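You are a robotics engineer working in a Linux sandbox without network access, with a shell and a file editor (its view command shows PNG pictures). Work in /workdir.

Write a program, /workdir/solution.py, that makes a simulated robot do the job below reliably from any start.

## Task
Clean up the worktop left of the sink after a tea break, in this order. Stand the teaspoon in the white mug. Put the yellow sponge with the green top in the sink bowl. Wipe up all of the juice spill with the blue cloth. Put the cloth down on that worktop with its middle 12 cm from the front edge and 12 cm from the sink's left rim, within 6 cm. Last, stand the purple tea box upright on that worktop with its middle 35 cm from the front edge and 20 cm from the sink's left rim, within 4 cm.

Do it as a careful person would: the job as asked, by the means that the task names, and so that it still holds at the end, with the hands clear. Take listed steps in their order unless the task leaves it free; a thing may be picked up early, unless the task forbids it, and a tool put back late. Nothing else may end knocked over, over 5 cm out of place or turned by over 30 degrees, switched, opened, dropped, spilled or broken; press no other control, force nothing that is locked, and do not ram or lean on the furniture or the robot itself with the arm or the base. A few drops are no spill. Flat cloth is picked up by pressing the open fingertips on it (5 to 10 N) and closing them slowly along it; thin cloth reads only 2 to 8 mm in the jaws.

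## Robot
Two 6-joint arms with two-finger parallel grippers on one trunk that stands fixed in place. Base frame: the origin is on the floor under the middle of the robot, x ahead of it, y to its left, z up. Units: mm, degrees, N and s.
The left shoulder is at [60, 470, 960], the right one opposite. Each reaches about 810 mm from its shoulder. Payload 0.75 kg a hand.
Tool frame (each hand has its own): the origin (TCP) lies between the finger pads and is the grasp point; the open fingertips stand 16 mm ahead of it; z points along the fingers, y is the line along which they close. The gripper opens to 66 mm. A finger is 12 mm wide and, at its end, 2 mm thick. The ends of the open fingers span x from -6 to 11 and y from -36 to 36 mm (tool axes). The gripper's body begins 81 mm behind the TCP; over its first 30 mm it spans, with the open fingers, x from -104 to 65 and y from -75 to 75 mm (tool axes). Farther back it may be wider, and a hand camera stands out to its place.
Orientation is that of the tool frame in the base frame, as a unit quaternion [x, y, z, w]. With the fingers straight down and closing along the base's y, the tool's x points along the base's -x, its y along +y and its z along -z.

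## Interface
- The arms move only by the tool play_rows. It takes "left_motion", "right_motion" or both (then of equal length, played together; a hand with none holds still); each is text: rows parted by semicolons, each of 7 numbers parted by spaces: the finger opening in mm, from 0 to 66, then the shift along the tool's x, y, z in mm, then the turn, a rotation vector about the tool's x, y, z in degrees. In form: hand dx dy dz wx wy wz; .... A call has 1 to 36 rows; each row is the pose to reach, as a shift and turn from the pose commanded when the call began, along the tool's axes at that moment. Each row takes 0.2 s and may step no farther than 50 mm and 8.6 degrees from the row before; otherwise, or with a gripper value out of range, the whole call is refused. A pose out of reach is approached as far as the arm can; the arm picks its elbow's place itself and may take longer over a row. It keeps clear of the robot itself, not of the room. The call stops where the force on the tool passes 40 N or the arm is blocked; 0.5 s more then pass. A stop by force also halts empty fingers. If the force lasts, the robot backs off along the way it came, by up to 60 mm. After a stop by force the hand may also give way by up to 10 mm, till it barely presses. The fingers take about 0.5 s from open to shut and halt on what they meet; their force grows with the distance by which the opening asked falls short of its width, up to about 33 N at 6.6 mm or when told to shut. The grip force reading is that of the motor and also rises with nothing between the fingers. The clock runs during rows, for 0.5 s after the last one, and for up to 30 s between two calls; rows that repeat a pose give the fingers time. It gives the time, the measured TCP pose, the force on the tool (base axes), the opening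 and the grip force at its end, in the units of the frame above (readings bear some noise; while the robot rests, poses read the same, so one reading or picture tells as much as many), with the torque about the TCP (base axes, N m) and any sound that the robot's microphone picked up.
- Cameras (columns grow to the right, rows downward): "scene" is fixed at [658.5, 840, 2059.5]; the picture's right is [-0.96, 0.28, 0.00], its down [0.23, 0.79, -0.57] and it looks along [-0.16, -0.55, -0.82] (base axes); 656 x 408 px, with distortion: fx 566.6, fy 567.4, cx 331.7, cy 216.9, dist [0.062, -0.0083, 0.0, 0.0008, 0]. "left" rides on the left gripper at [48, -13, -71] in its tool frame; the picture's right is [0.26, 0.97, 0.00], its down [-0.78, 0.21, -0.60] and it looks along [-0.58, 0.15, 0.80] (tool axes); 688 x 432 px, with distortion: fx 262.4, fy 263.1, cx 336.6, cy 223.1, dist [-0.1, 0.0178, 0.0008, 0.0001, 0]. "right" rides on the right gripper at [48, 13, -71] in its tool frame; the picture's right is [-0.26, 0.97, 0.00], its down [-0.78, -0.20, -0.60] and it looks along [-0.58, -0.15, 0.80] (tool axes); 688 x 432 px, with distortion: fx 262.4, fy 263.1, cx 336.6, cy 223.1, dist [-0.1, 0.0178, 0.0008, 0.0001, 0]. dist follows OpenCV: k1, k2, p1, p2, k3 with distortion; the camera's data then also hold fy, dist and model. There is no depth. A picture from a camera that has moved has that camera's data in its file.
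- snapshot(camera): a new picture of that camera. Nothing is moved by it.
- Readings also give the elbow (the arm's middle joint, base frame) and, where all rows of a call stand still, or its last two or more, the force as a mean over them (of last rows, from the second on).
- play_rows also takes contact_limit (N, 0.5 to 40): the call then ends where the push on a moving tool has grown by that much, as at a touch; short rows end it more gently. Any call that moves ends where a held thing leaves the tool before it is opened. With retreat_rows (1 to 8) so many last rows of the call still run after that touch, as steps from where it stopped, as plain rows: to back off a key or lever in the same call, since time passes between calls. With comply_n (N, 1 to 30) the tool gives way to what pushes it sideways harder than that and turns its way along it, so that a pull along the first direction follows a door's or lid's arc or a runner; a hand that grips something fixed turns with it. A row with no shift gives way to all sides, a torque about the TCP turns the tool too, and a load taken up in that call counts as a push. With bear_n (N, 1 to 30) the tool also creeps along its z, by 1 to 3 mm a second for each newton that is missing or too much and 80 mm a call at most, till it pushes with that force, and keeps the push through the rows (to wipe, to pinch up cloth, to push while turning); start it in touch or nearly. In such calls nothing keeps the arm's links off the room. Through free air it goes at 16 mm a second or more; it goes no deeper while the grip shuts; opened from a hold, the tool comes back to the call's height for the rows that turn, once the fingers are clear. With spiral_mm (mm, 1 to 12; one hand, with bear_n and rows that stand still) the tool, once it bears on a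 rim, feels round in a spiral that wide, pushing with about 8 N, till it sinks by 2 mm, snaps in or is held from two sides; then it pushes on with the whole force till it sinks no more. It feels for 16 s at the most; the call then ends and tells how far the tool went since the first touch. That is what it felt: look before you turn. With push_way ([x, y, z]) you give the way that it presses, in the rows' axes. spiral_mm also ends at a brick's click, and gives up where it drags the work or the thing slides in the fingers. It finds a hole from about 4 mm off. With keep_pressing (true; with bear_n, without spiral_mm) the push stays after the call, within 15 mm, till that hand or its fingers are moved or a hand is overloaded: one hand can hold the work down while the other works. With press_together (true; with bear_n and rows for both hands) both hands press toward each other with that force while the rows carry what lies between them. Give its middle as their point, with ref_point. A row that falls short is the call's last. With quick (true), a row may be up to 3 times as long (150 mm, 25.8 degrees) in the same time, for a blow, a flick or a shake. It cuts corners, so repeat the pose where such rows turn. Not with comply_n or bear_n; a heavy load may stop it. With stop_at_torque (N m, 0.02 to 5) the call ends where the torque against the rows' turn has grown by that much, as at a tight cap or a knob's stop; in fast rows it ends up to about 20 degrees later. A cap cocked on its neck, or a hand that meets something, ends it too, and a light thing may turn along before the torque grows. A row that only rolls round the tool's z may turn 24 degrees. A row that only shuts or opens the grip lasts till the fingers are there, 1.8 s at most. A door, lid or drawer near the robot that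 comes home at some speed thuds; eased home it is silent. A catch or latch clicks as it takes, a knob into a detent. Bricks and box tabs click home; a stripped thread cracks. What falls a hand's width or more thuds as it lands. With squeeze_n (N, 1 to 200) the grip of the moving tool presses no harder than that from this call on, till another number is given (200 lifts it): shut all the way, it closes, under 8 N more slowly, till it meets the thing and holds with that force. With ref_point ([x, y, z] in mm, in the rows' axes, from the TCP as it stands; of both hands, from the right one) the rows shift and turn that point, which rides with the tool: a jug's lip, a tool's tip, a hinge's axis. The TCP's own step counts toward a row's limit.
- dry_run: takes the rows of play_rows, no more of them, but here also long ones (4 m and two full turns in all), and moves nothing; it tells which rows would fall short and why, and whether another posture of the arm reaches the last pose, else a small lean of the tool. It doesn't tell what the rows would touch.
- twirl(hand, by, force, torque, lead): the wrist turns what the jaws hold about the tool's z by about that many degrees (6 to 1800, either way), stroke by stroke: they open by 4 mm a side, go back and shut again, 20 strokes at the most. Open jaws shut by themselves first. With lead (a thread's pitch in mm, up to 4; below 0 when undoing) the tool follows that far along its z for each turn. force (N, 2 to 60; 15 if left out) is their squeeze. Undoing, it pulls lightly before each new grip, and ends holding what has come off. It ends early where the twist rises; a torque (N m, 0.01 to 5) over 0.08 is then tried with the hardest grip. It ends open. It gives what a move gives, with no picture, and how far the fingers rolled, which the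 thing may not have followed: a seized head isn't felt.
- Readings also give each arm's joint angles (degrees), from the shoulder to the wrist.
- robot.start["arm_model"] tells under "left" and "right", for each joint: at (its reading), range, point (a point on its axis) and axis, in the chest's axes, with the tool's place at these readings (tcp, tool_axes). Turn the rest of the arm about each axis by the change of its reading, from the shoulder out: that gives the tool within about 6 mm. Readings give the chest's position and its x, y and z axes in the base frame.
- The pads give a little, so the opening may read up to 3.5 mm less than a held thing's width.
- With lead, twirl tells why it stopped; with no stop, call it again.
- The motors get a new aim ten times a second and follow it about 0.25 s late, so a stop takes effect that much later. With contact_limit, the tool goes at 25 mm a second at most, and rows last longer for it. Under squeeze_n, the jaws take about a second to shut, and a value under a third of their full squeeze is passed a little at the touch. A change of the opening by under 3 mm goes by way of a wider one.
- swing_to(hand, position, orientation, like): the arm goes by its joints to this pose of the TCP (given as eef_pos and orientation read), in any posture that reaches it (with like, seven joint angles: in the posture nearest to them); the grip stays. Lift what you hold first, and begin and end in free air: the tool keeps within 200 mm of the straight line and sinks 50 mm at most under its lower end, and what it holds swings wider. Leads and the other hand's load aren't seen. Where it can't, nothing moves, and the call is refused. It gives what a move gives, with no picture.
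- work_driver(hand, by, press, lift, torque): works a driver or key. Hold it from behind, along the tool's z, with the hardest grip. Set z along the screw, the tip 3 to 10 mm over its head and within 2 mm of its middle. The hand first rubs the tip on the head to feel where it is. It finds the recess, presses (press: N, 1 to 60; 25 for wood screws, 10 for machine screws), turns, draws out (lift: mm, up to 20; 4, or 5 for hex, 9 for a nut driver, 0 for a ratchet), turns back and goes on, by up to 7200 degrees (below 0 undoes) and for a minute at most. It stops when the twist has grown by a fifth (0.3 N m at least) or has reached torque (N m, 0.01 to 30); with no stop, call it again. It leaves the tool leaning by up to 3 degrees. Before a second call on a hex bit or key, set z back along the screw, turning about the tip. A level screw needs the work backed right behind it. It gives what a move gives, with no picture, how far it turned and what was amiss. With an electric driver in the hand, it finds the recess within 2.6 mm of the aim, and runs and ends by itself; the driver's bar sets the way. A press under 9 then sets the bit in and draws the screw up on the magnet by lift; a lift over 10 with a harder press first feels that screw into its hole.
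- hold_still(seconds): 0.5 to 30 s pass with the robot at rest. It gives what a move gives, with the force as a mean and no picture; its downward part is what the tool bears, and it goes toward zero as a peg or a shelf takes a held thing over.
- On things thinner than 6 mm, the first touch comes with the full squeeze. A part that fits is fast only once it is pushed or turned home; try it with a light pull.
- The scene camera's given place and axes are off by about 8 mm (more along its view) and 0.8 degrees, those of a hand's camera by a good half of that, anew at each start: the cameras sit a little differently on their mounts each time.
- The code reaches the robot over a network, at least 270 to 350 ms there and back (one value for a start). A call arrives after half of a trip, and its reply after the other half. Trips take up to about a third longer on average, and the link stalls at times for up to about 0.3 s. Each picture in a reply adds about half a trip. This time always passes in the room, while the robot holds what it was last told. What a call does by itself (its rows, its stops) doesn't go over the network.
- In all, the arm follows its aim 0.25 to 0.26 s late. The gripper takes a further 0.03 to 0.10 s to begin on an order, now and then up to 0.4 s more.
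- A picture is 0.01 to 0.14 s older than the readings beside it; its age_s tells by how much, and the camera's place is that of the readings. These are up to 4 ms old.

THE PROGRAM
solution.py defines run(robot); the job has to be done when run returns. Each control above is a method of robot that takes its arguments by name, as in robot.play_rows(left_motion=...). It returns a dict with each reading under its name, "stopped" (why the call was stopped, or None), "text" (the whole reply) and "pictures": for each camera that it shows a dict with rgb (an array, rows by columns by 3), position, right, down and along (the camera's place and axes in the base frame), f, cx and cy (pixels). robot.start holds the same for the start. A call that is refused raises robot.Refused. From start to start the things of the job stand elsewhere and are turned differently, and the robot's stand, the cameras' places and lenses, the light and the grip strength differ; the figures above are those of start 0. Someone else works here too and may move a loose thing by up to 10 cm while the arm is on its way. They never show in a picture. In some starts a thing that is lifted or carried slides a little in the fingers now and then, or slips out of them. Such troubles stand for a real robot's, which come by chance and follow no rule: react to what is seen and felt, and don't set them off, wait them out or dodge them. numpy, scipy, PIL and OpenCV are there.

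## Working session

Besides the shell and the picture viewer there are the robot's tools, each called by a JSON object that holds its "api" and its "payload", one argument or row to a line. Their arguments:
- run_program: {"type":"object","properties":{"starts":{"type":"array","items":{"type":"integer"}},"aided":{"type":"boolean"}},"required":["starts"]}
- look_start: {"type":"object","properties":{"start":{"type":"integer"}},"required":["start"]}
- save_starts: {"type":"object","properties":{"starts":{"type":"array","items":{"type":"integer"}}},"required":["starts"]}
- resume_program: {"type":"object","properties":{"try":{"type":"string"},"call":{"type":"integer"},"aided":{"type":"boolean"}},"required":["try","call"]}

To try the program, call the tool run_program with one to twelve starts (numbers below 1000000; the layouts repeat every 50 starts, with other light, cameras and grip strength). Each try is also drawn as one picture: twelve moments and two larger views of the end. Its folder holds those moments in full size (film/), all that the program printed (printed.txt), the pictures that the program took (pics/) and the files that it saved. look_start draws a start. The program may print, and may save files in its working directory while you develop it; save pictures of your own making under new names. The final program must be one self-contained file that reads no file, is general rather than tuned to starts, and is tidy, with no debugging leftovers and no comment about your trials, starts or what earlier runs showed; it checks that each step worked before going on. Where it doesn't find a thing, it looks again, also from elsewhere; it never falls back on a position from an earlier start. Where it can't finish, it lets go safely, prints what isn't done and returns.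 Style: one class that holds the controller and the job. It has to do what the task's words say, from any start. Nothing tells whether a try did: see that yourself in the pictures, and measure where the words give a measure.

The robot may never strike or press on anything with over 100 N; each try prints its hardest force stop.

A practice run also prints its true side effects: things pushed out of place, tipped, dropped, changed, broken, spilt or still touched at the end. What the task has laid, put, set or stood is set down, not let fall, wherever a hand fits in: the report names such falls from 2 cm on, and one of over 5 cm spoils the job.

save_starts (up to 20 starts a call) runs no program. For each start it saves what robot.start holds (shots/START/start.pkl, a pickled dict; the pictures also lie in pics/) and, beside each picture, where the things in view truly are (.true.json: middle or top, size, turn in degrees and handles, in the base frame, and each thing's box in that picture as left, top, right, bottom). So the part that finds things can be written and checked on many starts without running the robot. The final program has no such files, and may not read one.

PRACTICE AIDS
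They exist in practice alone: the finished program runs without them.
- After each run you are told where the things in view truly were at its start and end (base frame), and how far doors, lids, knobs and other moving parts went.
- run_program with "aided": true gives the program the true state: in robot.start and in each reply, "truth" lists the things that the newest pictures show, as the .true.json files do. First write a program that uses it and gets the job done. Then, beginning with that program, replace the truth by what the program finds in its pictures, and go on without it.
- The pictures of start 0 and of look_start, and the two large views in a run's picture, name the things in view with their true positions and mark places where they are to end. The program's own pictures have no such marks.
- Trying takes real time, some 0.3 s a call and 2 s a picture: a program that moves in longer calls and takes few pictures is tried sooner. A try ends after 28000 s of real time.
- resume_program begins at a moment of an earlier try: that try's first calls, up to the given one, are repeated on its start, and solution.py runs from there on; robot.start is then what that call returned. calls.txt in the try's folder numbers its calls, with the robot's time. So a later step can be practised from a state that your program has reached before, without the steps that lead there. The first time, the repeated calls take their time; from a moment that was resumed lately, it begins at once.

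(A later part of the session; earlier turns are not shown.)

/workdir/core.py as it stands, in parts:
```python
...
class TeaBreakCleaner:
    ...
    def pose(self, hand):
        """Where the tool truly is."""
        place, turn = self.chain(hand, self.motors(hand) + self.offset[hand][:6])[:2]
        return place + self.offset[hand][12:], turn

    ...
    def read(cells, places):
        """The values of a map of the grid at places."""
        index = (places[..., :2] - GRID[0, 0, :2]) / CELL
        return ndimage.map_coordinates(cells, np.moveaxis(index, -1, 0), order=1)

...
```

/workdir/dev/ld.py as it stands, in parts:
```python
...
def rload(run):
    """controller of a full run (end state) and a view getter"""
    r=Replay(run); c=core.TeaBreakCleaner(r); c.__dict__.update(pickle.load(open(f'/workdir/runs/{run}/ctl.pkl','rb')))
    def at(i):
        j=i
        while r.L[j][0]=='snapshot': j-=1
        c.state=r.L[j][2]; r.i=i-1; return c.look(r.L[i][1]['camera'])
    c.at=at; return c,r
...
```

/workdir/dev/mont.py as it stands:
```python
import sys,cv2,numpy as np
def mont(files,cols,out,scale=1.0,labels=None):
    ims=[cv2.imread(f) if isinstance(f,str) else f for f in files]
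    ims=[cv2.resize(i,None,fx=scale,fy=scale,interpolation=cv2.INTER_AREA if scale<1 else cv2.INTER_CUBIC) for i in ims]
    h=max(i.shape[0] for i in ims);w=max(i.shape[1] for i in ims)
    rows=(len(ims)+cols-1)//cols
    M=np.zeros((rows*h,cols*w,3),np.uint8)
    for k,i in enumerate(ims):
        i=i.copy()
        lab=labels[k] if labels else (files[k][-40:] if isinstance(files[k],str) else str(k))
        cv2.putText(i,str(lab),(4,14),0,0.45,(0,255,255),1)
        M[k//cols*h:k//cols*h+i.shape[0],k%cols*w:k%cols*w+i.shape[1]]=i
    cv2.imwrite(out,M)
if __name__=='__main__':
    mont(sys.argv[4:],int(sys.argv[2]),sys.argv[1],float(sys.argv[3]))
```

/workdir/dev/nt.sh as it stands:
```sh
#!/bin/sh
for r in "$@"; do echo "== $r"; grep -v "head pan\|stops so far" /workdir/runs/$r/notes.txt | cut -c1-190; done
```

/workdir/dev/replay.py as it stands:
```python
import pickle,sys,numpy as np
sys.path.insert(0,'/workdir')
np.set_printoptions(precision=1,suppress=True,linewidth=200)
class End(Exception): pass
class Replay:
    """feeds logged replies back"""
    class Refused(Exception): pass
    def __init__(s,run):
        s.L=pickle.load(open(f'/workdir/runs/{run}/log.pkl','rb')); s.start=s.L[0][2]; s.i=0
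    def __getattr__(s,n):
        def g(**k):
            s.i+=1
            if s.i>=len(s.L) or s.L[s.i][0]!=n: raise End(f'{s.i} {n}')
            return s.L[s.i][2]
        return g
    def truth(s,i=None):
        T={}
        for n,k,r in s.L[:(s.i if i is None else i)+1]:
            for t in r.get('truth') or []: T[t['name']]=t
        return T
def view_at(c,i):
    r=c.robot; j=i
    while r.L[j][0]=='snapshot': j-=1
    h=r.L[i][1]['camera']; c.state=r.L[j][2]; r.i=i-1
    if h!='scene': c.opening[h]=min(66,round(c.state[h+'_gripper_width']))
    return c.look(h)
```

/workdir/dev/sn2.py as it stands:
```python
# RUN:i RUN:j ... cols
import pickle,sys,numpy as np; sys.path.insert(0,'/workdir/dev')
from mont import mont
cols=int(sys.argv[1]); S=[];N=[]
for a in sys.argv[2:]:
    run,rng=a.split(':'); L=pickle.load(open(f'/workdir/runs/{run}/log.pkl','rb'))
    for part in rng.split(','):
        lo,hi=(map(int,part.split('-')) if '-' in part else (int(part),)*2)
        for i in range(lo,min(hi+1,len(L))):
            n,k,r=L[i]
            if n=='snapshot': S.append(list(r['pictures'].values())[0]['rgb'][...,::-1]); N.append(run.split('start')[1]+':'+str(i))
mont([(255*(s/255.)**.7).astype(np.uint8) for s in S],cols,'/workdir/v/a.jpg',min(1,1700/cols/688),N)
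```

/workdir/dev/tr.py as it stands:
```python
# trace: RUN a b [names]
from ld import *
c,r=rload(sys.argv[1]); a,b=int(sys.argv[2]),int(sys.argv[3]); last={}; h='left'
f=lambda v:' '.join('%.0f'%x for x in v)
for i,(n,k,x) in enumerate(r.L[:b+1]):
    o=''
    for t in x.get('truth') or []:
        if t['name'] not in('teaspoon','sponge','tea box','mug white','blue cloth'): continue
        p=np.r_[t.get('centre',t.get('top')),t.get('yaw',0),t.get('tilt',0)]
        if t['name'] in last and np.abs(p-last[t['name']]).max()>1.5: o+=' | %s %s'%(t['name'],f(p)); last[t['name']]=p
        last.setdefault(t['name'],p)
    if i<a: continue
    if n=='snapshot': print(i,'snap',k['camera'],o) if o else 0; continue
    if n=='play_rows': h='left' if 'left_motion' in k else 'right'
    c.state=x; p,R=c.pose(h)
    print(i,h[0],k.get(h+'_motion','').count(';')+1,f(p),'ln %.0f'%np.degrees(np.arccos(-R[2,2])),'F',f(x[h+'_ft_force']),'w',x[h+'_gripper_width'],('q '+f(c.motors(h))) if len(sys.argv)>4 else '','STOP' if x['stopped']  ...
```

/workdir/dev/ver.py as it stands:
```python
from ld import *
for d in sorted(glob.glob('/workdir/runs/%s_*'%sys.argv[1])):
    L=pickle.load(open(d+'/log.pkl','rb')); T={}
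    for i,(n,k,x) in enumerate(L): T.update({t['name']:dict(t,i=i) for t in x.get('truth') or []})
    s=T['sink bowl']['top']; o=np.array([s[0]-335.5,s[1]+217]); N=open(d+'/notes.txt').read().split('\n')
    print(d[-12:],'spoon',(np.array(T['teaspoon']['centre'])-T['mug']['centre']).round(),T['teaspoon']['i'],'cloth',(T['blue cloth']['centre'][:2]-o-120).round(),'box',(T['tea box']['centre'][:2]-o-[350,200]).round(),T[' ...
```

{"api": "run_program", "payload": {
  "starts": [251,252,253,255,256,258,260,261,262,264,265,268],
  "aided": true
}}

```text
start 251: the program ran to its end; ended at 477 s after 248 calls; force stops 0; side effects: none; picture: runs/028_start251/film.png
truly, at the start (base frame, mm): teaspoon middle [491.0, 179.0, 857.0], turned -6.0 degrees; mug white top [588.0, 416.0, 857.0], turned -108.0 degrees; sponge middle [389.0, 38.0, 866.0]; sink bowl top [625.0, -267.0, 712.0], turned -90.0 degrees; blue cloth middle [344.0, -153.0, 856.0], its own corners [[295.0, -40.0, 851.0], [297.0, -58.0, 860.0], [311.0, -43.0, 857.0], [309.0, -48.0, 855.0]], 27% lying open; left worktop top [638.0, 580.0, 850.0], turned -90.0 degrees; tea box middle [321.0, 216.0, 889.0], turned 89.0 degrees; mug middle [583.0, 399.0, 897.0], turned -108.0 degrees
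truly, at the end (base frame, mm): teaspoon middle [604.0, 407.0, 919.0], turned 143.0 degrees; mug white top [588.0, 416.0, 857.0], turned -108.0 degrees; sponge middle [546.0, -195.0, 742.0]; sink bowl top [625.0, -267.0, 712.0], turned -90.0 degrees; blue cloth middle [395.0, 67.0, 865.0], its own corners [[475.0, 157.0, 867.0], [474.0, 130.0, 880.0], [491.0, 125.0, 873.0], [484.0, 126.0, 872.0]], 20% lying open; left worktop top [638.0, 580.0, 850.0], turned -90.0 degrees; tea box middle [632.0, 151.0, 889.0], turned 151.0 degrees; mug middle [583.0, 399.0, 897.0], turned -108.0 degrees
truly, parts that move: tap spout turns from 0 (shut) to 100 (open) degrees: 0 at the start, 0 to 0 on the way, 0 at the end; tap lever turns from 0 (shut) to 24 (open) degrees: -0 at the start, -0 to -0 on the way, -0 at the end
The job is done.

start 252: the program ran to its end; ended at 385 s after 214 calls; force stops 0; side effects: none; picture: runs/028_start252/film.png
truly, at the start (base frame, mm): teaspoon middle [544.0, 225.0, 857.0], turned 60.0 degrees; mug white top [685.0, 361.0, 857.0], turned 76.0 degrees; sponge middle [421.0, 62.0, 866.0]; sink bowl top [675.0, -267.0, 712.0], turned -90.0 degrees; blue cloth middle [394.0, -153.0, 856.0], its own corners [[345.0, -40.0, 851.0], [347.0, -58.0, 860.0], [361.0, -43.0, 857.0], [359.0, -48.0, 855.0]], 27% lying open; left worktop top [688.0, 580.0, 850.0], turned -90.0 degrees; tea box middle [423.0, 228.0, 889.0], turned 95.0 degrees; mug middle [689.0, 378.0, 897.0], turned 76.0 degrees
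truly, at the end (base frame, mm): teaspoon middle [706.0, 359.0, 920.0], turned 174.0 degrees; mug white top [685.0, 361.0, 857.0], turned 76.0 degrees; sponge middle [610.0, -217.0, 725.0]; sink bowl top [675.0, -267.0, 712.0], turned -90.0 degrees; blue cloth middle [465.0, 59.0, 866.0], its own corners [[375.0, -14.0, 866.0], [379.0, 8.0, 886.0], [367.0, 10.0, 879.0], [377.0, 5.0, 879.0]], 20% lying open; left worktop top [688.0, 580.0, 850.0], turned -90.0 degrees; tea box middle [684.0, 150.0, 889.0], turned 152.0 degrees
truly, parts that move: tap lever turns from 0 (shut) to 24 (open) degrees: -0 at the start, -0 to -0 on the way, -0 at the end; tap spout turns from 0 (shut) to 100 (open) degrees: 0 at the start, 0 to 0 on the way, 0 at the end
The job is done.

start 253: the program ran to its end; ended at 494 s after 269 calls; force stops 1, the hardest at 40 N; side effects: none; picture: runs/028_start253/film.png
truly, at the start (base frame, mm): teaspoon middle [487.0, 178.0, 857.0], turned 80.0 degrees; sponge middle [391.0, 80.0, 866.0]; sink bowl top [676.0, -267.0, 712.0], turned -90.0 degrees; blue cloth middle [394.0, -153.0, 856.0], its own corners [[345.0, -40.0, 851.0], [347.0, -58.0, 860.0], [361.0, -43.0, 857.0], [359.0, -48.0, 855.0]], 27% lying open; left worktop top [688.0, 580.0, 850.0], turned -90.0 degrees; tea box middle [371.0, 229.0, 889.0], turned -93.0 degrees; mug middle [611.0, 307.0, 897.0], turned 13.0 degrees
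truly, at the end (base frame, mm): teaspoon middle [612.0, 295.0, 920.0], turned 161.0 degrees; sponge middle [604.0, -212.0, 742.0]; sink bowl top [676.0, -267.0, 712.0], turned -90.0 degrees; blue cloth middle [465.0, 59.0, 864.0], its own corners [[358.0, 10.0, 851.0], [366.0, 25.0, 879.0], [355.0, 39.0, 860.0], [360.0, 34.0, 859.0]], 22% lying open; left worktop top [688.0, 580.0, 850.0], turned -90.0 degrees; tea box middle [677.0, 147.0, 889.0], turned -178.0 degrees; mug middle [611.0, 307.0, 897.0], turned 13.0 degrees
truly, parts that move: tap lever turns from 0 (shut) to 24 (open) degrees: -0 at the start, -0 to -0 on the way, -0 at the end; left sink cupboard door turns from 0 (shut) to 105 (open) degrees: 0 at the start, 0 to 0 on the way, 0 at the end; tap spout turns from 0 (shut) to 100 (open) degrees: 0 at the start, 0 to 0 on the way, 0 at the end
put the sponge in the sink: the right arm was stopped: stopped in row 4 (right hand): the held thing left the tool; the commanded pose is now the measured one
The job is done.

start 255: the program ran to its end; ended at 391 s after 212 calls; force stops 0; side effects: none; picture: runs/028_start255/film.png
truly, at the start (base frame, mm): teaspoon middle [498.0, 224.0, 857.0], turned 158.0 degrees; mug white top [428.0, 333.0, 857.0], turned 88.0 degrees; sponge middle [352.0, -32.0, 866.0]; sink bowl top [625.0, -317.0, 712.0], turned -90.0 degrees; blue cloth middle [344.0, -203.0, 856.0], its own corners [[295.0, -90.0, 851.0], [297.0, -108.0, 860.0], [311.0, -93.0, 857.0], [309.0, -98.0, 855.0]], 27% lying open; left worktop top [638.0, 530.0, 850.0], turned -90.0 degrees; tea box middle [332.0, 153.0, 889.0], turned 111.0 degrees; sink plug middle [564.0, 830.0, 873.0], turned -90.0 degrees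; dish brush middle [569.0, 1015.0, 870.0], turned -85.0 degrees; mug middle [429.0, 351.0, 897.0], turned 88.0 degrees
truly, at the end (base frame, mm): teaspoon middle [446.0, 318.0, 922.0], turned 145.0 degrees; mug white top [428.0, 333.0, 857.0], turned 88.0 degrees; sponge middle [558.0, -261.0, 725.0]; sink bowl top [625.0, -317.0, 712.0], turned -90.0 degrees; blue cloth middle [404.0, -11.0, 864.0], its own corners [[303.0, -65.0, 857.0], [316.0, -63.0, 889.0], [301.0, -54.0, 888.0], [311.0, -62.0, 885.0]], 22% lying open; left worktop top [638.0, 530.0, 850.0], turned -90.0 degrees; tea box middle [636.0, 101.0, 889.0], turned 147.0 degrees; mug middle [429.0, 351.0, 897.0], turned 88.0 degrees
truly, parts that move: tap spout turns from 0 (shut) to 100 (open) degrees: 0 at the start, 0 to 0 on the way, 0 at the end; tap lever turns from 0 (shut) to 24 (open) degrees: -0 at the start, -0 to -0 on the way, -0 at the end
The job is done.

start 256: the program ran to its end; ended at 410 s after 222 calls; force stops 0; side effects: none; picture: runs/028_start256/film.png
truly, at the start (base frame, mm): teaspoon middle [514.0, 185.0, 857.0], turned -101.0 degrees; mug white top [483.0, 420.0, 857.0], turned 169.0 degrees; sponge middle [326.0, 87.0, 866.0]; sink bowl top [626.0, -267.0, 712.0], turned -90.0 degrees; blue cloth middle [344.0, -153.0, 856.0], its own corners [[295.0, -40.0, 851.0], [297.0, -58.0, 860.0], [311.0, -43.0, 857.0], [309.0, -48.0, 855.0]], 27% lying open; left worktop top [638.0, 580.0, 850.0], turned -90.0 degrees; tea box middle [319.0, 216.0, 889.0], turned -78.0 degrees; mug middle [465.0, 423.0, 897.0], turned 169.0 degrees
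truly, at the end (base frame, mm): teaspoon middle [498.0, 408.0, 920.0], turned 143.0 degrees; mug white top [483.0, 420.0, 857.0], turned 169.0 degrees; sponge middle [531.0, -209.0, 742.0]; sink bowl top [626.0, -267.0, 712.0], turned -90.0 degrees; blue cloth middle [424.0, 46.0, 866.0], its own corners [[356.0, -47.0, 855.0], [333.0, 2.0, 901.0], [319.0, 11.0, 892.0], [329.0, 7.0, 892.0]], 23% lying open; left worktop top [638.0, 580.0, 850.0], turned -90.0 degrees; tea box middle [634.0, 147.0, 889.0], turned -30.0 degrees; mug middle [465.0, 423.0, 897.0], turned 169.0 degrees
truly, parts that move: tap spout turns from 0 (shut) to 100 (open) degrees: 0 at the start, 0 to 0 on the way, 0 at the end; tap lever turns from 0 (shut) to 24 (open) degrees: -0 at the start, -0 to -0 on the way, -0 at the end; left sink cupboard door turns from 0 (shut) to 105 (open) degrees: 0 at the start, 0 to 0 on the way, 0 at the end
The job is done.

start 258: the program ran to its end; ended at 498 s after 284 calls; force stops 0; side effects: none; picture: runs/028_start258/film.png
truly, at the start (base frame, mm): teaspoon middle [524.0, 186.0, 857.0], turned 88.0 degrees; mug white top [621.0, 321.0, 857.0], turned 108.0 degrees; sponge middle [399.0, 96.0, 866.0]; sink bowl top [676.0, -267.0, 712.0], turned -90.0 degrees; blue cloth middle [394.0, -153.0, 856.0], its own corners [[345.0, -40.0, 851.0], [347.0, -58.0, 860.0], [361.0, -43.0, 857.0], [359.0, -48.0, 855.0]], 27% lying open; left worktop top [688.0, 580.0, 850.0], turned -90.0 degrees; tea box middle [413.0, 231.0, 889.0], turned 170.0 degrees; mug middle [615.0, 338.0, 897.0], turned 108.0 degrees
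truly, at the end (base frame, mm): teaspoon middle [641.0, 315.0, 920.0], turned 163.0 degrees; mug white top [621.0, 321.0, 857.0], turned 108.0 degrees; sponge middle [570.0, -215.0, 726.0]; sink bowl top [676.0, -267.0, 712.0], turned -90.0 degrees; blue cloth middle [456.0, 53.0, 863.0], its own corners [[337.0, 77.0, 851.0], [354.0, 76.0, 874.0], [353.0, 95.0, 859.0], [354.0, 86.0, 859.0]], 22% lying open; left worktop top [688.0, 580.0, 850.0], turned -90.0 degrees; tea box middle [681.0, 145.0, 889.0], turned 167.0 degrees; mug middle [615.0, 338.0, 897.0], turned 108.0 degrees
truly, parts that move: tap lever turns from 0 (shut) to 24 (open) degrees: -0 at the start, -0 to -0 on the way, -0 at the end; tap spout turns from 0 (shut) to 100 (open) degrees: 0 at the start, 0 to 0 on the way, 0 at the end
The job is done.

start 260: the program ran to its end; ended at 403 s after 219 calls; force stops 0; side effects: none; picture: runs/028_start260/film.png
truly, at the start (base frame, mm): teaspoon middle [539.0, 257.0, 857.0], turned -17.0 degrees; mug white top [442.0, 394.0, 857.0], turned 124.0 degrees; sponge middle [338.0, 34.0, 866.0]; sink bowl top [626.0, -267.0, 712.0], turned -90.0 degrees; blue cloth middle [344.0, -153.0, 856.0], its own corners [[295.0, -40.0, 851.0], [297.0, -58.0, 860.0], [311.0, -43.0, 857.0], [309.0, -48.0, 855.0]], 27% lying open; tea box middle [337.0, 220.0, 889.0], turned -90.0 degrees; mug middle [432.0, 409.0, 897.0], turned 124.0 degrees
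truly, at the end (base frame, mm): teaspoon middle [453.0, 379.0, 919.0], turned 120.0 degrees; mug white top [442.0, 394.0, 857.0], turned 124.0 degrees; sponge middle [558.0, -219.0, 725.0]; sink bowl top [626.0, -267.0, 712.0], turned -90.0 degrees; blue cloth middle [412.0, 67.0, 863.0], its own corners [[323.0, -15.0, 872.0], [329.0, 9.0, 888.0], [312.0, 16.0, 883.0], [318.0, 18.0, 880.0]], 25% lying open; tea box middle [636.0, 150.0, 889.0], turned -30.0 degrees; mug middle [432.0, 409.0, 897.0], turned 124.0 degrees
truly, parts that move: tap spout turns from 0 (shut) to 100 (open) degrees: 0 at the start, 0 to 0 on the way, 0 at the end; tap lever turns from 0 (shut) to 24 (open) degrees: -0 at the start, -0 to -0 on the way, -0 at the end; left sink cupboard door turns from 0 (shut) to 105 (open) degrees: 0 at the start, 0 to 0 on the way, 0 at the end
The job is done.

start 261: the program ran to its end; ended at 641 s after 339 calls; force stops 1, the hardest at 40 N; side effects: none; picture: runs/028_start261/film.png
truly, at the start (base frame, mm): teaspoon middle [435.0, 103.0, 857.0], turned -130.0 degrees; sponge middle [423.0, -39.0, 866.0]; sink bowl top [625.0, -317.0, 712.0], turned -90.0 degrees; blue cloth middle [344.0, -203.0, 856.0], its own corners [[295.0, -90.0, 851.0], [297.0, -108.0, 860.0], [311.0, -93.0, 857.0], [309.0, -98.0, 855.0]], 27% lying open; tea box middle [325.0, 170.0, 889.0], turned -90.0 degrees; mug middle [559.0, 299.0, 897.0], turned -4.0 degrees
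truly, at the end (base frame, mm): teaspoon middle [551.0, 295.0, 916.0], turned 128.0 degrees; sponge middle [557.0, -260.0, 725.0]; sink bowl top [625.0, -317.0, 712.0], turned -90.0 degrees; blue cloth middle [417.0, 20.0, 865.0], its own corners [[345.0, -61.0, 855.0], [332.0, -29.0, 897.0], [321.0, -29.0, 891.0], [335.0, -36.0, 888.0]], 22% lying open; tea box middle [634.0, 99.0, 889.0], turned -34.0 degrees; mug middle [559.0, 299.0, 897.0], turned -4.0 degrees
truly, parts that move: tap lever turns from 0 (shut) to 24 (open) degrees: -0 at the start, -0 to -0 on the way, -0 at the end; left sink cupboard door turns from 0 (shut) to 105 (open) degrees: 0 at the start, 0 to 0 on the way, 0 at the end; tap spout turns from 0 (shut) to 100 (open) degrees: 0 at the start, 0 to 0 on the way, 0 at the end
stand the teaspoon in the mug: the left arm was stopped: stopped in row 19 (left hand): the held thing left the tool; the commanded pose is now the measured one
stand the teaspoon in the mug: the left arm was stopped: stopped in row 10 (left hand): the held thing left the tool; the commanded pose is now the measured one
The job is done.

start 262: the program ran to its end; ended at 438 s after 240 calls; force stops 0; side effects: none; picture: runs/028_start262/film.png
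truly, at the start (base frame, mm): teaspoon middle [514.0, 14.0, 857.0], turned -90.0 degrees; mug white top [602.0, 270.0, 857.0], turned -61.0 degrees; sponge middle [388.0, 64.0, 866.0]; sink bowl top [625.0, -317.0, 712.0], turned -90.0 degrees; blue cloth middle [344.0, -203.0, 856.0], its own corners [[295.0, -90.0, 851.0], [297.0, -108.0, 860.0], [311.0, -93.0, 857.0], [309.0, -98.0, 855.0]], 27% lying open; left worktop top [638.0, 530.0, 850.0], turned -90.0 degrees; tea box middle [383.0, 176.0, 889.0], turned 174.0 degrees; mug middle [611.0, 254.0, 897.0], turned -61.0 degrees
truly, at the end (base frame, mm): teaspoon middle [619.0, 257.0, 921.0], turned 147.0 degrees; mug white top [602.0, 270.0, 857.0], turned -61.0 degrees; sponge middle [553.0, -261.0, 725.0]; sink bowl top [625.0, -317.0, 712.0], turned -90.0 degrees; blue cloth middle [408.0, 10.0, 866.0], its own corners [[299.0, -10.0, 852.0], [312.0, -17.0, 883.0], [302.0, -12.0, 878.0], [311.0, -21.0, 873.0]], 20% lying open; left worktop top [638.0, 530.0, 850.0], turned -90.0 degrees; tea box middle [636.0, 98.0, 889.0], turned 177.0 degrees
truly, parts that move: tap lever turns from 0 (shut) to 24 (open) degrees: -0 at the start, -0 to -0 on the way, -0 at the end; tap spout turns from 0 (shut) to 100 (open) degrees: 0 at the start, 0 to 0 on the way, 0 at the end
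The job is done.

start 264: the program ran to its end; ended at 519 s after 284 calls; force stops 0; side effects: none; picture: runs/028_start264/film.png
truly, at the start (base frame, mm): teaspoon middle [480.0, 276.0, 857.0], turned -147.0 degrees; sponge middle [384.0, 29.0, 866.0]; sink bowl top [626.0, -267.0, 712.0], turned -90.0 degrees; blue cloth middle [344.0, -153.0, 856.0], its own corners [[295.0, -40.0, 851.0], [297.0, -58.0, 860.0], [311.0, -43.0, 857.0], [309.0, -48.0, 855.0]], 27% lying open; tea box middle [343.0, 233.0, 889.0], turned 108.0 degrees; mug middle [509.0, 453.0, 897.0], turned -29.0 degrees
truly, at the end (base frame, mm): teaspoon middle [514.0, 454.0, 921.0], turned 170.0 degrees; sponge middle [556.0, -216.0, 725.0]; sink bowl top [626.0, -267.0, 712.0], turned -90.0 degrees; blue cloth middle [418.0, 52.0, 861.0], its own corners [[308.0, -5.0, 851.0], [324.0, 8.0, 858.0], [309.0, 20.0, 856.0], [316.0, 14.0, 854.0]], 24% lying open; tea box middle [636.0, 146.0, 889.0], turned 151.0 degrees; mug middle [509.0, 453.0, 897.0], turned -29.0 degrees
truly, parts that move: tap spout turns from 0 (shut) to 100 (open) degrees: 0 at the start, 0 to 0 on the way, 0 at the end; tap lever turns from 0 (shut) to 24 (open) degrees: -0 at the start, -0 to -0 on the way, -0 at the end
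stand the teaspoon in the mug: the left arm was stopped: stopped in row 8 (left hand): the held thing left the tool; the commanded pose is now the measured one
The job is done.

start 265: the program ran to its end; ended at 388 s after 210 calls; force stops 0; side effects: none; picture: runs/028_start265/film.png
truly, at the start (base frame, mm): teaspoon middle [411.0, 175.0, 857.0], turned 97.0 degrees; mug white top [565.0, 340.0, 857.0], turned 21.0 degrees; sponge middle [350.0, 22.0, 866.0]; sink bowl top [625.0, -317.0, 712.0], turned -90.0 degrees; blue cloth middle [344.0, -203.0, 856.0], its own corners [[295.0, -90.0, 851.0], [297.0, -108.0, 860.0], [311.0, -93.0, 857.0], [309.0, -98.0, 855.0]], 27% lying open; left worktop top [638.0, 530.0, 850.0], turned -90.0 degrees; tea box middle [327.0, 170.0, 889.0], turned -90.0 degrees; mug middle [582.0, 346.0, 897.0], turned 21.0 degrees
truly, at the end (base frame, mm): teaspoon middle [587.0, 330.0, 922.0], turned 152.0 degrees; mug white top [565.0, 340.0, 857.0], turned 21.0 degrees; sponge middle [559.0, -259.0, 725.0]; sink bowl top [625.0, -317.0, 712.0], turned -90.0 degrees; blue cloth middle [413.0, 14.0, 865.0], its own corners [[332.0, -58.0, 857.0], [324.0, -31.0, 898.0], [312.0, -29.0, 895.0], [325.0, -36.0, 891.0]], 21% lying open; left worktop top [638.0, 530.0, 850.0], turned -90.0 degrees; tea box middle [632.0, 100.0, 889.0], turned -33.0 degrees; mug middle [582.0, 346.0, 897.0], turned 21.0 degrees
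truly, parts that move: tap lever turns from 0 (shut) to 24 (open) degrees: -0 at the start, -0 to -0 on the way, -0 at the end; left sink cupboard door turns from 0 (shut) to 105 (open) degrees: 0 at the start, 0 to 0 on the way, 0 at the end; tap spout turns from 0 (shut) to 100 (open) degrees: 0 at the start, 0 to 0 on the way, 0 at the end
The job is done.

start 268: the program ran to its end; ended at 538 s after 295 calls; force stops 0; side effects: none; picture: runs/028_start268/film.png
truly, at the start (base frame, mm): teaspoon middle [574.0, 157.0, 857.0], turned -139.0 degrees; sponge middle [351.0, 20.0, 866.0]; sink bowl top [625.0, -317.0, 712.0], turned -90.0 degrees; blue cloth middle [344.0, -203.0, 856.0], its own corners [[295.0, -90.0, 851.0], [297.0, -108.0, 860.0], [311.0, -93.0, 857.0], [309.0, -98.0, 855.0]], 27% lying open; left worktop top [638.0, 530.0, 850.0], turned -90.0 degrees; tea box middle [357.0, 180.0, 889.0], turned -67.0 degrees; sink plug middle [632.0, 830.0, 873.0], turned -90.0 degrees
truly, at the end (base frame, mm): teaspoon middle [608.0, 330.0, 920.0], turned 153.0 degrees; sponge middle [561.0, -256.0, 725.0]; sink bowl top [625.0, -317.0, 712.0], turned -90.0 degrees; blue cloth middle [405.0, 17.0, 864.0], its own corners [[305.0, -38.0, 863.0], [306.0, 2.0, 891.0], [293.0, 6.0, 888.0], [300.0, -2.0, 885.0]], 22% lying open; left worktop top [638.0, 530.0, 850.0], turned -90.0 degrees; tea box middle [634.0, 99.0, 889.0], turned -33.0 degrees; mug middle [590.0, 319.0, 897.0], turned -90.0 degrees
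truly, parts that move: tap lever turns from 0 (shut) to 24 (open) degrees: -0 at the start, -0 to -0 on the way, -0 at the end; left sink cupboard door turns from 0 (shut) to 105 (open) degrees: 0 at the start, 0 to 0 on the way, 0 at the end; tap spout turns from 0 (shut) to 100 (open) degrees: 0 at the start, 0 to 0 on the way, 0 at the end
stand the teaspoon in the mug: the spoon has to be gripped anew to go into the mug
The job is done.
```

```bash
cd /workdir/dev; cp ../core.py core_v8.py; python3 ver.py 028; sh nt.sh 028_start261 028_start264 028_start253 028_start258 028_start256| grep -v "level\|release\|box\|cloth\|clings.* 0$\|wipe\|juice" | cut -c1-130; df -h /workdir | tail -1
```

```text
028_start251 spoon [21.  8. 22.] 248 cloth [-14.  -3.] box [-8.  1.] 0 w ['7.70'] juice ['0']
028_start252 spoon [ 17. -19.  23.] 214 cloth [  6. -11.] box [-6.  0.] 0 w ['7.20'] juice ['0']
028_start253 spoon [  1. -12.  23.] 269 cloth [  4. -11.] box [-14.  -3.] 0 w ['7.70'] juice ['0']
028_start255 spoon [ 17. -33.  25.] 212 cloth [ -6. -31.] box [-4.  1.] 0 w ['7.30'] juice ['0']
028_start256 spoon [ 33. -15.  23.] 222 cloth [ 14. -24.] box [-6. -3.] 0 w ['7.20'] juice ['0']
028_start258 spoon [ 26. -23.  23.] 284 cloth [ -4. -17.] box [-10.  -5.] 0 w ['7.40'] juice ['0']
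028_start260 spoon [ 21. -30.  22.] 219 cloth [ 2. -3.] box [-4.  0.] 0 w ['7.50'] juice ['0']
028_start261 spoon [-8. -4. 19.] 339 cloth [8. 0.] box [-6. -1.] 0 w ['7.30', '7.10', '1.50'] juice ['0']
028_start262 spoon [ 8.  3. 24.] 240 cloth [ -2. -10.] box [-4. -2.] 0 w ['7.40'] juice ['0']
028_start264 spoon [ 5.  1. 24.] 284 cloth [  8. -18.] box [-4. -4.] 0 w ['7.80', '7.10'] juice ['0']
028_start265 spoon [  5. -16.  25.] 210 cloth [ 4. -6.] box [-8.  0.] 0 w ['7.50'] juice ['0']
028_start268 spoon [18. 11. 23.] 261 cloth [-4. -3.] box [-6. -1.] 0 w ['6.80', '7.50'] juice ['0']
== 028_start261
40 spoon found [404.  64. 850. 231.] closer [-55.4 -68.4   0.    0. ] 0.00 shift [88.  0.  0.]
50 spoon found [477.1  67.9 850.  240.5] closer [0.9 3.5 0.  0. ] 0.99 shift [ 3.4 -1.  -0.6]
61 spoon gripped [-0.6  1.1 -0.9] 7.30
62 insertion 4.93
63 t 126.20 ['stopped in row 19 (left hand): the held thing left the tool; the commanded pose is now the measured one']
110 spoon found [539.4 194.  850.  332. ] closer [-0.9  0.5  0.   0. ] 0.59 shift [ 0.9 -0.  -0.5]
121 spoon gripped [-3.7  3.5  0.8] 7.10
122 insertion 5.91
123 t 236.00 ['stopped in row 10 (left hand): the held thing left the tool; the commanded pose is now the measured one']
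171 spoon found [441.2 168.2 850.  310. ] closer [-2.2  2.7  0.   0. ] 0.48 shift [-2.2 -2.7  0.4]
186 spoon gripped [ 1.1 -0.4 -0.5] 1.50
187 insertion 30.04
196 spoon down [545.  298.3 962. ] [ 0.3 -0.7 26.8]
208 handle [ -0.7  -0.7   0.  315. ] 0.75 0.99
215 sponge found [421.7 -37.2 850.   15. ] closer [-0.1  0.5  0.   0. ] 0.99 shift [ 0.   0.5 -0. ]
217 sponge gripped [-0.7  0.3  0.7] 56.50
229 set down sponge [ 555.1 -256.6  733.2] [ 556.9 -256.7  729.5] 56.50
238 sponge area 7248.00
== 028_start264
40 spoon found [441.3 251.  850.  213.5] closer [-76.7 -50.8   0.    0. ] 0.00 shift [90.6  0.  16. ]
49 spoon found [454.5 156.7 850.  230. ] closer [0.6 0.8 0.  0. ] 0.99 shift [-0.8 -0.  -0.6]
62 spoon gripped [-3.4 -0.4  0.6] 7.80
63 insertion 0.65
64 t 118.60 ['stopped in row 8 (left hand): the held thing left the tool; the commanded pose is now the measured one']
111 spoon found [453.  270.6 850.  204.5] closer [3.6 1.7 0.  0. ] 0.75 shift [-3.9  0.  -0.7]
123 spoon gripped [-0.2 -2.2  2. ] 7.10
124 insertion 4.58
139 spoon down [496.1 461.9 972.1] [ 1.6  0.2 -3. ]
151 handle [  5.1  -0.2   0.  346. ] 1.00 1.00
158 sponge found [383.5  31.  850.   92. ] closer [-0.5 -1.   0.   0. ] 0.99 shift [ 1.   0.5 -0.3]
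160 sponge gripped [ 1.4 -0.9  0.6] 56.80
172 set down sponge [ 555.6 -211.5  733. ] [ 558.  -210.1  730.6] 56.40
181 sponge area 7664.00
== 028_start253
40 spoon found [487.6 228.6 850.   81. ] closer [ 0.8  4.9  0.  -0.5] 0.99 shift [ 5.  -0.8  0. ]
53 spoon gripped [-0.7 -0.4  1.4] 7.70
54 insertion 2.26
69 spoon down [582.8 308.  970.3] [ 1.4 -0.4 -2.5]
81 handle [  4.7  -1.7   0.  340.5] 1.00 1.00
88 sponge found [385.2  85.2 850.   80. ] closer [-0.6 -0.4  0.  -0.5] 0.99 shift [ 0.4  0.6 -0.2]
90 sponge gripped [-4.7  0.6 -3.2] 55.60
139 sponge found [376.5  83.  850.   75. ] closer [-0.3 -1.   0.   0.5] 0.99 shift [ 0.9 -0.  -0.4]
141 sponge gripped [0.1 1.8 1.6] 29.10
154 set down sponge [ 595.8 -208.2  732.5] [ 598.  -208.1  729.3] 26.50
163 sponge area 8144.00
== 028_start258
40 spoon found [522.  232.5 850.   88. ] closer [-0.1 -2.5  0.  -0.5] 0.99 shift [-2.5 -0.8  0. ]
53 spoon gripped [-2.3  1.1  0.5] 7.40
54 insertion 2.04
69 spoon down [616.  322.2 971.9] [ 2.  -1.  -3.2]
81 handle [  4.9  -1.1   0.  342. ] 1.00 1.00
87 sponge found [394.5  96.5 850.    1.5] closer [-1.  -0.5  0.   0.5] 0.99 shift [ 1.  -0.5  0. ]
89 sponge gripped [1.4 1.2 1.2] 56.40
101 set down sponge [408.9  51.8 869.8] [409.2  48.8 868.3] 56.60
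115 sponge found [409.2  46.8 850.   54.5] closer [-0.7 -0.1  0.   0.5] 0.99 shift [ 0.5  0.5 -0.2]
117 sponge gripped [-3.   0.4 -3.1] 56.40
128 set down sponge [ 598.5 -213.9  738.1] [ 603.  -211.9  744.2] 24.70
133 clings 1 191
139 clings 1 185
144 clings 1 143
150 clings 1 223
156 clings 1 151
161 clings 1 134
167 clings 1 105
173 clings 1 133
178 clings 1 5
182 sponge area 7232.00
== 028_start256
40 spoon found [508.1 133.4 850.  259. ] closer [1.1 5.9 0.  0. ] 0.99 shift [-5.9 -0.  -1. ]
52 spoon gripped [-0.1 -2.4 -0.5] 7.20
53 insertion 5.72
68 spoon down [487.5 416.2 972.6] [ 3.2 -1.8 -1.5]
80 handle [  2.6  -3.3   0.  323. ] 0.89 1.00
88 sponge found [327.5  83.  850.    0. ] closer [1.  0.5 0.  0. ] 0.99 shift [ 0.8 -0.5  0.6]
90 sponge gripped [ 2.  -1.6 -3.9] 53.50
103 set down sponge [ 555.9 -242.6  733.6] [ 560.  -242.   737.2] 37.40
112 sponge area 7712.00
/dev/vda        252G  9.0G   73G  11% /
```

```bash
cd /workdir/dev; python3 tr.py 028_start261 184 200; python3 tr.py 028_start258 116 182 | awk 'NR<6 || /sponge/ || NR%6==0'; python3 tr.py 028_start253 88 94;  python3 sn2.py 4 028_start258:133-178 028_start261:171,194,204
```

```text
184 l 2 385 232 867 ln 9 F 2 -1 21 w 15.2   
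185 l 2 386 231 867 ln 10 F 0 1 1 w 1.5  STOP  | teaspoon 452 223 863 -4 92
186 l 3 386 231 867 ln 9 F -7 4 16 w 1.5   
187 l 5 384 232 887 ln 11 F -1 1 -10 w 1.5    | teaspoon 451 224 880 -5 93
188 l 31 538 297 1083 ln 84 F 1 -2 7 w 1.5    | teaspoon 539 326 1020 138 81
189 l 2 544 298 1086 ln 88 F -2 1 6 w 1.5    | teaspoon 544 313 1021 149 88
190 l 3 546 299 1076 ln 88 F 3 1 8 w 1.5    | teaspoon 546 313 1010 150 88
191 l 3 545 298 1066 ln 88 F 3 -2 8 w 1.5    | teaspoon 545 312 1001 150 88
192 r 17 473 -94 1056 ln 58 F -13 -9 -2 w 65.9    | teaspoon 545 312 999 150 88
194 l 8 545 298 990 ln 88 F 4 -2 9 w 1.5    | teaspoon 546 311 924 149 87
195 l 2 545 298 989 ln 89 F 0 -0 12 w 1.5   
196 l 2 545 298 989 ln 89 F 1 0 12 w 1.5   
197 l 2 546 298 979 ln 88 F 0 -2 3 w 29.4    | teaspoon 551 295 916 128 61
198 l 5 504 313 991 ln 88 F 12 -4 -9 w 29.4   
199 l 4 503 313 1050 ln 88 F -1 -2 -11 w 65.7   
200 r 17 270 -421 1132 ln 0 F 10 4 5 w 65.9   
116 r 8 409 46 881 ln 21 F 1 2 8 w 66.0    | sponge 413 51 869 0 0
117 r 6 408 46 876 ln 21 F 2 4 7 w 56.4    | sponge 413 50 867 0 0
118 r 5 409 45 904 ln 19 F 0 -2 -7 w 48.6    | sponge 408 52 879 0 0
119 r 30 600 -213 773 ln 21 F -22 -8 4 w 31.2    | sponge 596 -209 746 0 0
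120 r 4 599 -213 760 ln 21 F 8 2 5 w 31.1    | sponge 594 -209 736 0 0
121 r 2 598 -213 756 ln 21 F -20 -7 6 w 27.7    | sponge 593 -208 734 0 0
123 r 3 600 -212 754 ln 21 F -16 -6 8 w 27.6    | sponge 594 -208 732 0 0
125 r 2 602 -212 750 ln 21 F -4 -3 8 w 27.5    | sponge 596 -208 730 0 0
127 r 2 603 -212 746 ln 21 F -6 -3 8 w 24.7    | sponge 597 -208 728 0 0
129 r 2 605 -211 745 ln 22 F -18 -5 10 w 65.5    | sponge 586 -204 727 0 0
130 r 10 596 -286 746 ln 21 F 21 7 -4 w 66.2    | sponge 573 -274 726 0 0
131 r 5 591 -293 779 ln 20 F 22 4 -8 w 66.2    | sponge 568 -284 725 0 0
134 r 4 597 -286 767 ln 21 F -20 -4 5 w 66.2   
141 r 8 606 -212 749 ln 21 F -23 -10 10 w 65.8    | sponge 579 -214 726 0 0
142 r 7 597 -203 779 ln 20 F 0 -0 -8 w 65.8    | sponge 574 -207 726 0 0
148 r 4 602 -206 787 ln 21 F 17 7 -8 w 65.9   
155 r 4 590 -205 789 ln 21 F 28 8 -6 w 66.1   
158 r 10 594 -281 749 ln 21 F 22 7 -4 w 66.1    | sponge 567 -281 726 0 0
159 r 6 593 -291 780 ln 20 F 0 1 -8 w 66.1    | sponge 563 -290 726 0 0
163 r 2 599 -284 770 ln 21 F -18 -3 4 w 34.0   
170 r 2 597 -286 774 ln 21 F -19 -3 3 w 66.0   
174 r 5 597 -284 754 ln 21 F -19 -3 8 w 66.0    | sponge 565 -290 726 0 0
175 r 8 606 -212 750 ln 21 F -22 -10 7 w 66.0    | sponge 575 -221 726 0 0
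176 r 6 597 -204 778 ln 21 F 20 6 -9 w 66.0    | sponge 570 -215 726 0 0
177 r 3 590 -204 790 ln 21 F 27 8 -7 w 66.0   
89 r 7 385 83 880 ln 31 F 3 6 9 w 66.1    | sponge 389 81 871 0 0
90 r 6 384 82 877 ln 31 F 4 8 9 w 55.6   
91 r 5 384 80 902 ln 29 F 6 7 -6 w 53.2    | sponge 389 79 884 0 0
92 r 31 385 81 927 ln 29 F 8 12 5 w 47.3  STOP  | sponge 394 76 879 0 0
93 r 1 385 81 924 ln 29 F -2 -4 -1 w 32.9    | sponge 385 77 877 0 0
94 l 2 269 477 1129 ln 0 F -1 -0 -3 w 66.2    | sponge 381 78 877 0 0
```

View /workdir/v/a.jpg

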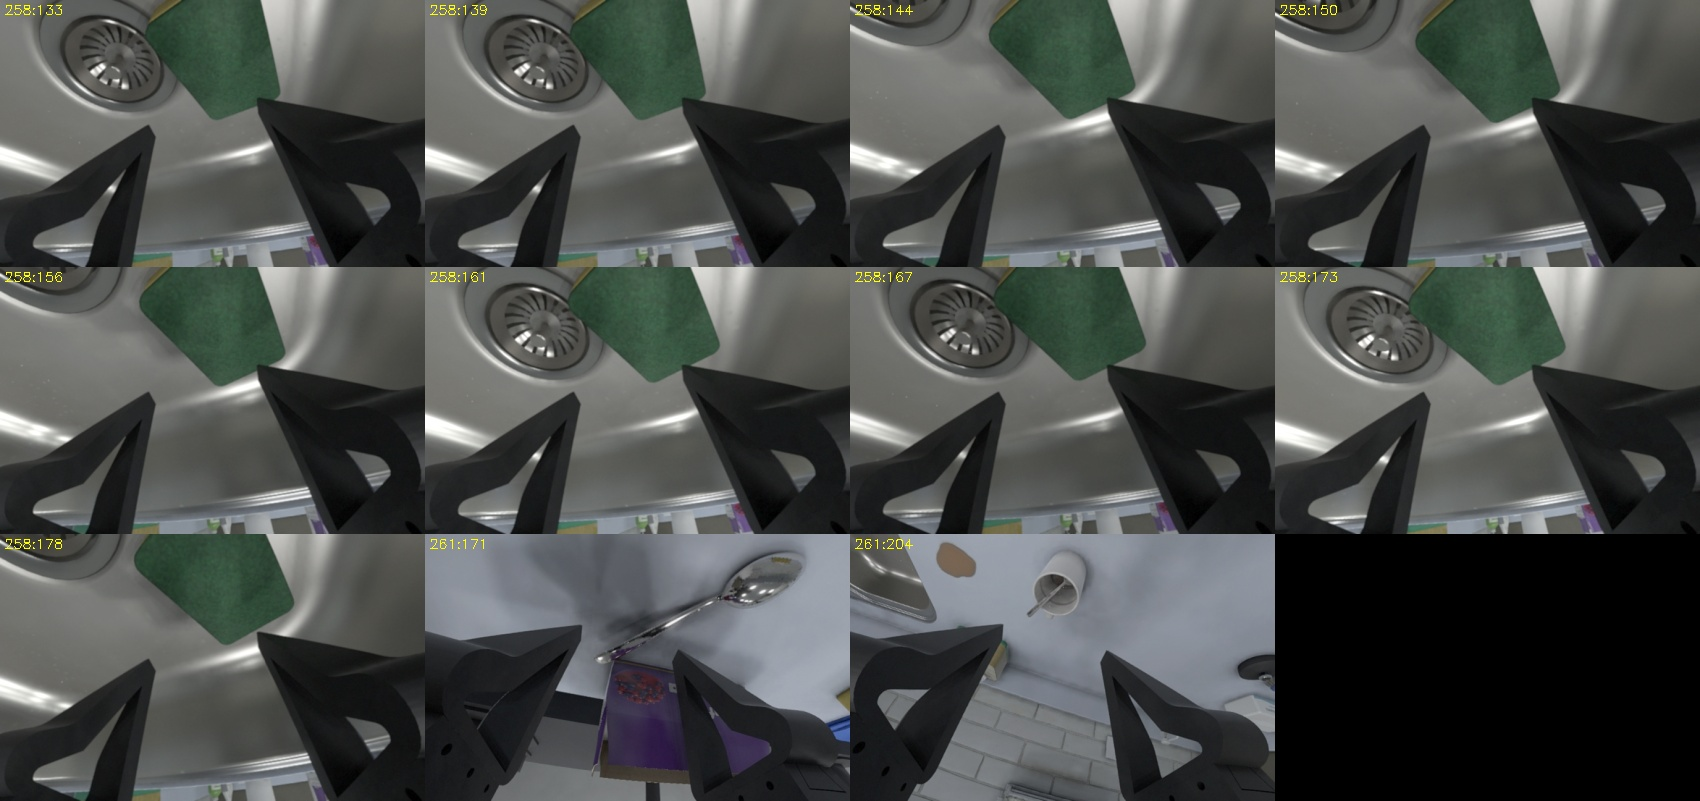

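```bash
cd /workdir/dev; cat > sp3.py <<'EOF'
from ld import *
for d in sorted(sum([glob.glob('/workdir/runs/%s_*'%a) for a in sys.argv[1:]],[])):
    run=os.path.basename(d); N=open(d+'/notes.txt').read().split('\n'); c,r=rload(run)
    def tz(i):
        while True:
            for t in r.L[i][2].get('truth') or []:
                if t['name']=='sponge': return t['centre'][2]
            i-=1
    for l in N:
        if 'sponge gripped' in l:
            i=int(l.split()[0]); h='left' if 'left_motion' in r.L[i][1] else 'right'; Z=[]
            for j in(i-1,i,i+1,i+2): c.state=r.L[j][2]; p,R=c.pose(h); Z.append(p[2])
            c.state=r.L[i][2]; p,R=c.pose(h)
            print(run[1:3],run[9:],h[0],'ln%.0f'%np.degrees(np.arcsin(-R[2,0])),'tip%.0f'%((p+R@core.FINGERTIP)[2]-850),'s%.0f'%(tz(i)-866),'w',*['%.0f'%r.L[j][2][h+'_gripper_width'] for j in(i,i+1,i+2)],'sag',*['%.0f'%(Z[k]-Z[1]-tz(i+k-1)+tz(i)) for k in(2,3)],end=' | ')
EOF
python3 sp3.py 019 021 023 027 028 | sed 's/ | /\n/g' | paste - - | column -t -s$'\t'
```

```text
bash: column: command not found
```

```bash
cd /workdir/dev; python3 sp3.py 019 021 023 027 028 | sed 's/ | /\n/g' | sort -k4.3,4n -t' '
```

```text
19 6 r ln-40 tip10 s0 w 56 55 55 sag 1 19
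28 256 r ln-40 tip11 s10 w 54 41 37 sag 15 33
21 5 r ln-10 tip5 s0 w 63 57 57 sag -1 -1
19 12 l ln0 tip3 s0 w 56 56 56 sag 1 0
19 8 l ln-0 tip3 s17 w 26 26 26 sag 0 1
23 162 l ln-0 tip3 s0 w 57 56 57 sag 1 1
27 158 l ln0 tip3 s0 w 56 56 56 sag 1 1
27 162 l ln0 tip3 s0 w 58 54 54 sag 1 2
28 255 r ln0 tip9 s0 w 57 58 58 sag 1 -0
28 258 l ln-0 tip4 s0 w 56 56 56 sag 1 1
28 262 l ln-0 tip5 s0 w 57 57 57 sag 1 1
19 1 l ln5 tip8 s0 w 56 56 56 sag 1 0
28 251 l ln5 tip4 s0 w 58 57 57 sag 1 2
23 151 l ln6 tip9 s0 w 57 56 56 sag 2 2
27 204 r ln9 tip2 s17 w 26 26 26 sag 0 1
19 0 r ln10 tip4 s17 w 29 29 29 sag 0 -0
19 16 r ln10 tip5 s0 w 56 56 56 sag 1 -2
19 18 r ln10 tip7 s0 w 57 56 56 sag 0 -2
21 54 r ln10 tip4 s0 w 56 56 56 sag -0 0
21 60 r ln10 tip4 s0 w 58 54 54 sag 1 -2
21 63 r ln10 tip2 s0 w 56 56 56 sag 1 -1
23 165 r ln10 tip5 s0 w 58 55 55 sag 1 3
23 167 r ln10 tip3 s0 w 55 55 55 sag 2 2
23 168 r ln10 tip5 s0 w 57 53 53 sag 0 -2
27 168 r ln10 tip5 s0 w 58 54 54 sag 1 -1
27 216 r ln10 tip7 s3 w 57 56 56 sag 1 -1
27 217 r ln10 tip4 s0 w 56 56 56 sag 0 -0
28 260 r ln10 tip6 s0 w 58 55 55 sag 1 -2
28 261 r ln10 tip5 s0 w 56 56 56 sag 1 1
28 265 r ln10 tip6 s0 w 59 56 56 sag 1 3
28 268 r ln10 tip5 s0 w 56 56 56 sag 1 -2
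21 61 r ln11 tip9 s5 w 53 47 39 sag 14 16
27 200 r ln11 tip13 s4 w 55 49 42 sag 11 13
19 1 r ln15 tip5 s0 w 56 56 56 sag 0 2
19 12 r ln15 tip9 s0 w 58 58 58 sag 1 1
21 59 r ln15 tip4 s0 w 56 56 56 sag 0 -0
21 64 r ln15 tip5 s0 w 58 58 58 sag 1 2
23 151 r ln15 tip2 s16 w 27 24 24 sag -0 1
27 209 r ln15 tip5 s0 w 57 54 54 sag 0 0
28 264 r ln15 tip5 s0 w 57 57 57 sag 0 1
28 251 r ln16 tip8 s5 w 55 50 42 sag 10 16
19 8 r ln20 tip4 s17 w 26 26 26 sag 0 -0
23 162 r ln20 tip6 s0 w 56 56 56 sag 1 1
23 169 r ln20 tip7 s0 w 57 57 57 sag 1 -1
27 158 r ln20 tip4 s0 w 58 58 58 sag 0 -0
27 162 r ln20 tip6 s0 w 56 55 55 sag 0 0
28 262 r ln20 tip6 s0 w 58 58 58 sag 0 2
27 219 r ln21 tip12 s2 w 56 49 32 sag 13 17
28 258 r ln21 tip10 s1 w 56 49 31 sag 16 18
21 52 r ln25 tip8 s0 w 57 57 57 sag 2 -0
28 252 r ln25 tip7 s0 w 56 56 56 sag 1 -2
28 253 r ln25 tip5 s17 w 29 26 26 sag -0 -0
19 3 r ln30 tip4 s17 w 27 27 27 sag 1 -1
28 253 r ln31 tip12 s6 w 56 53 47 sag 13 43
23 158 r ln40 tip8 s0 w 58 58 58 sag 1 1
27 207 r ln40 tip8 s0 w 56 56 56 sag 1 1
23 157 r ln41 tip17 s3 w 56 45 29 sag 14 16
```

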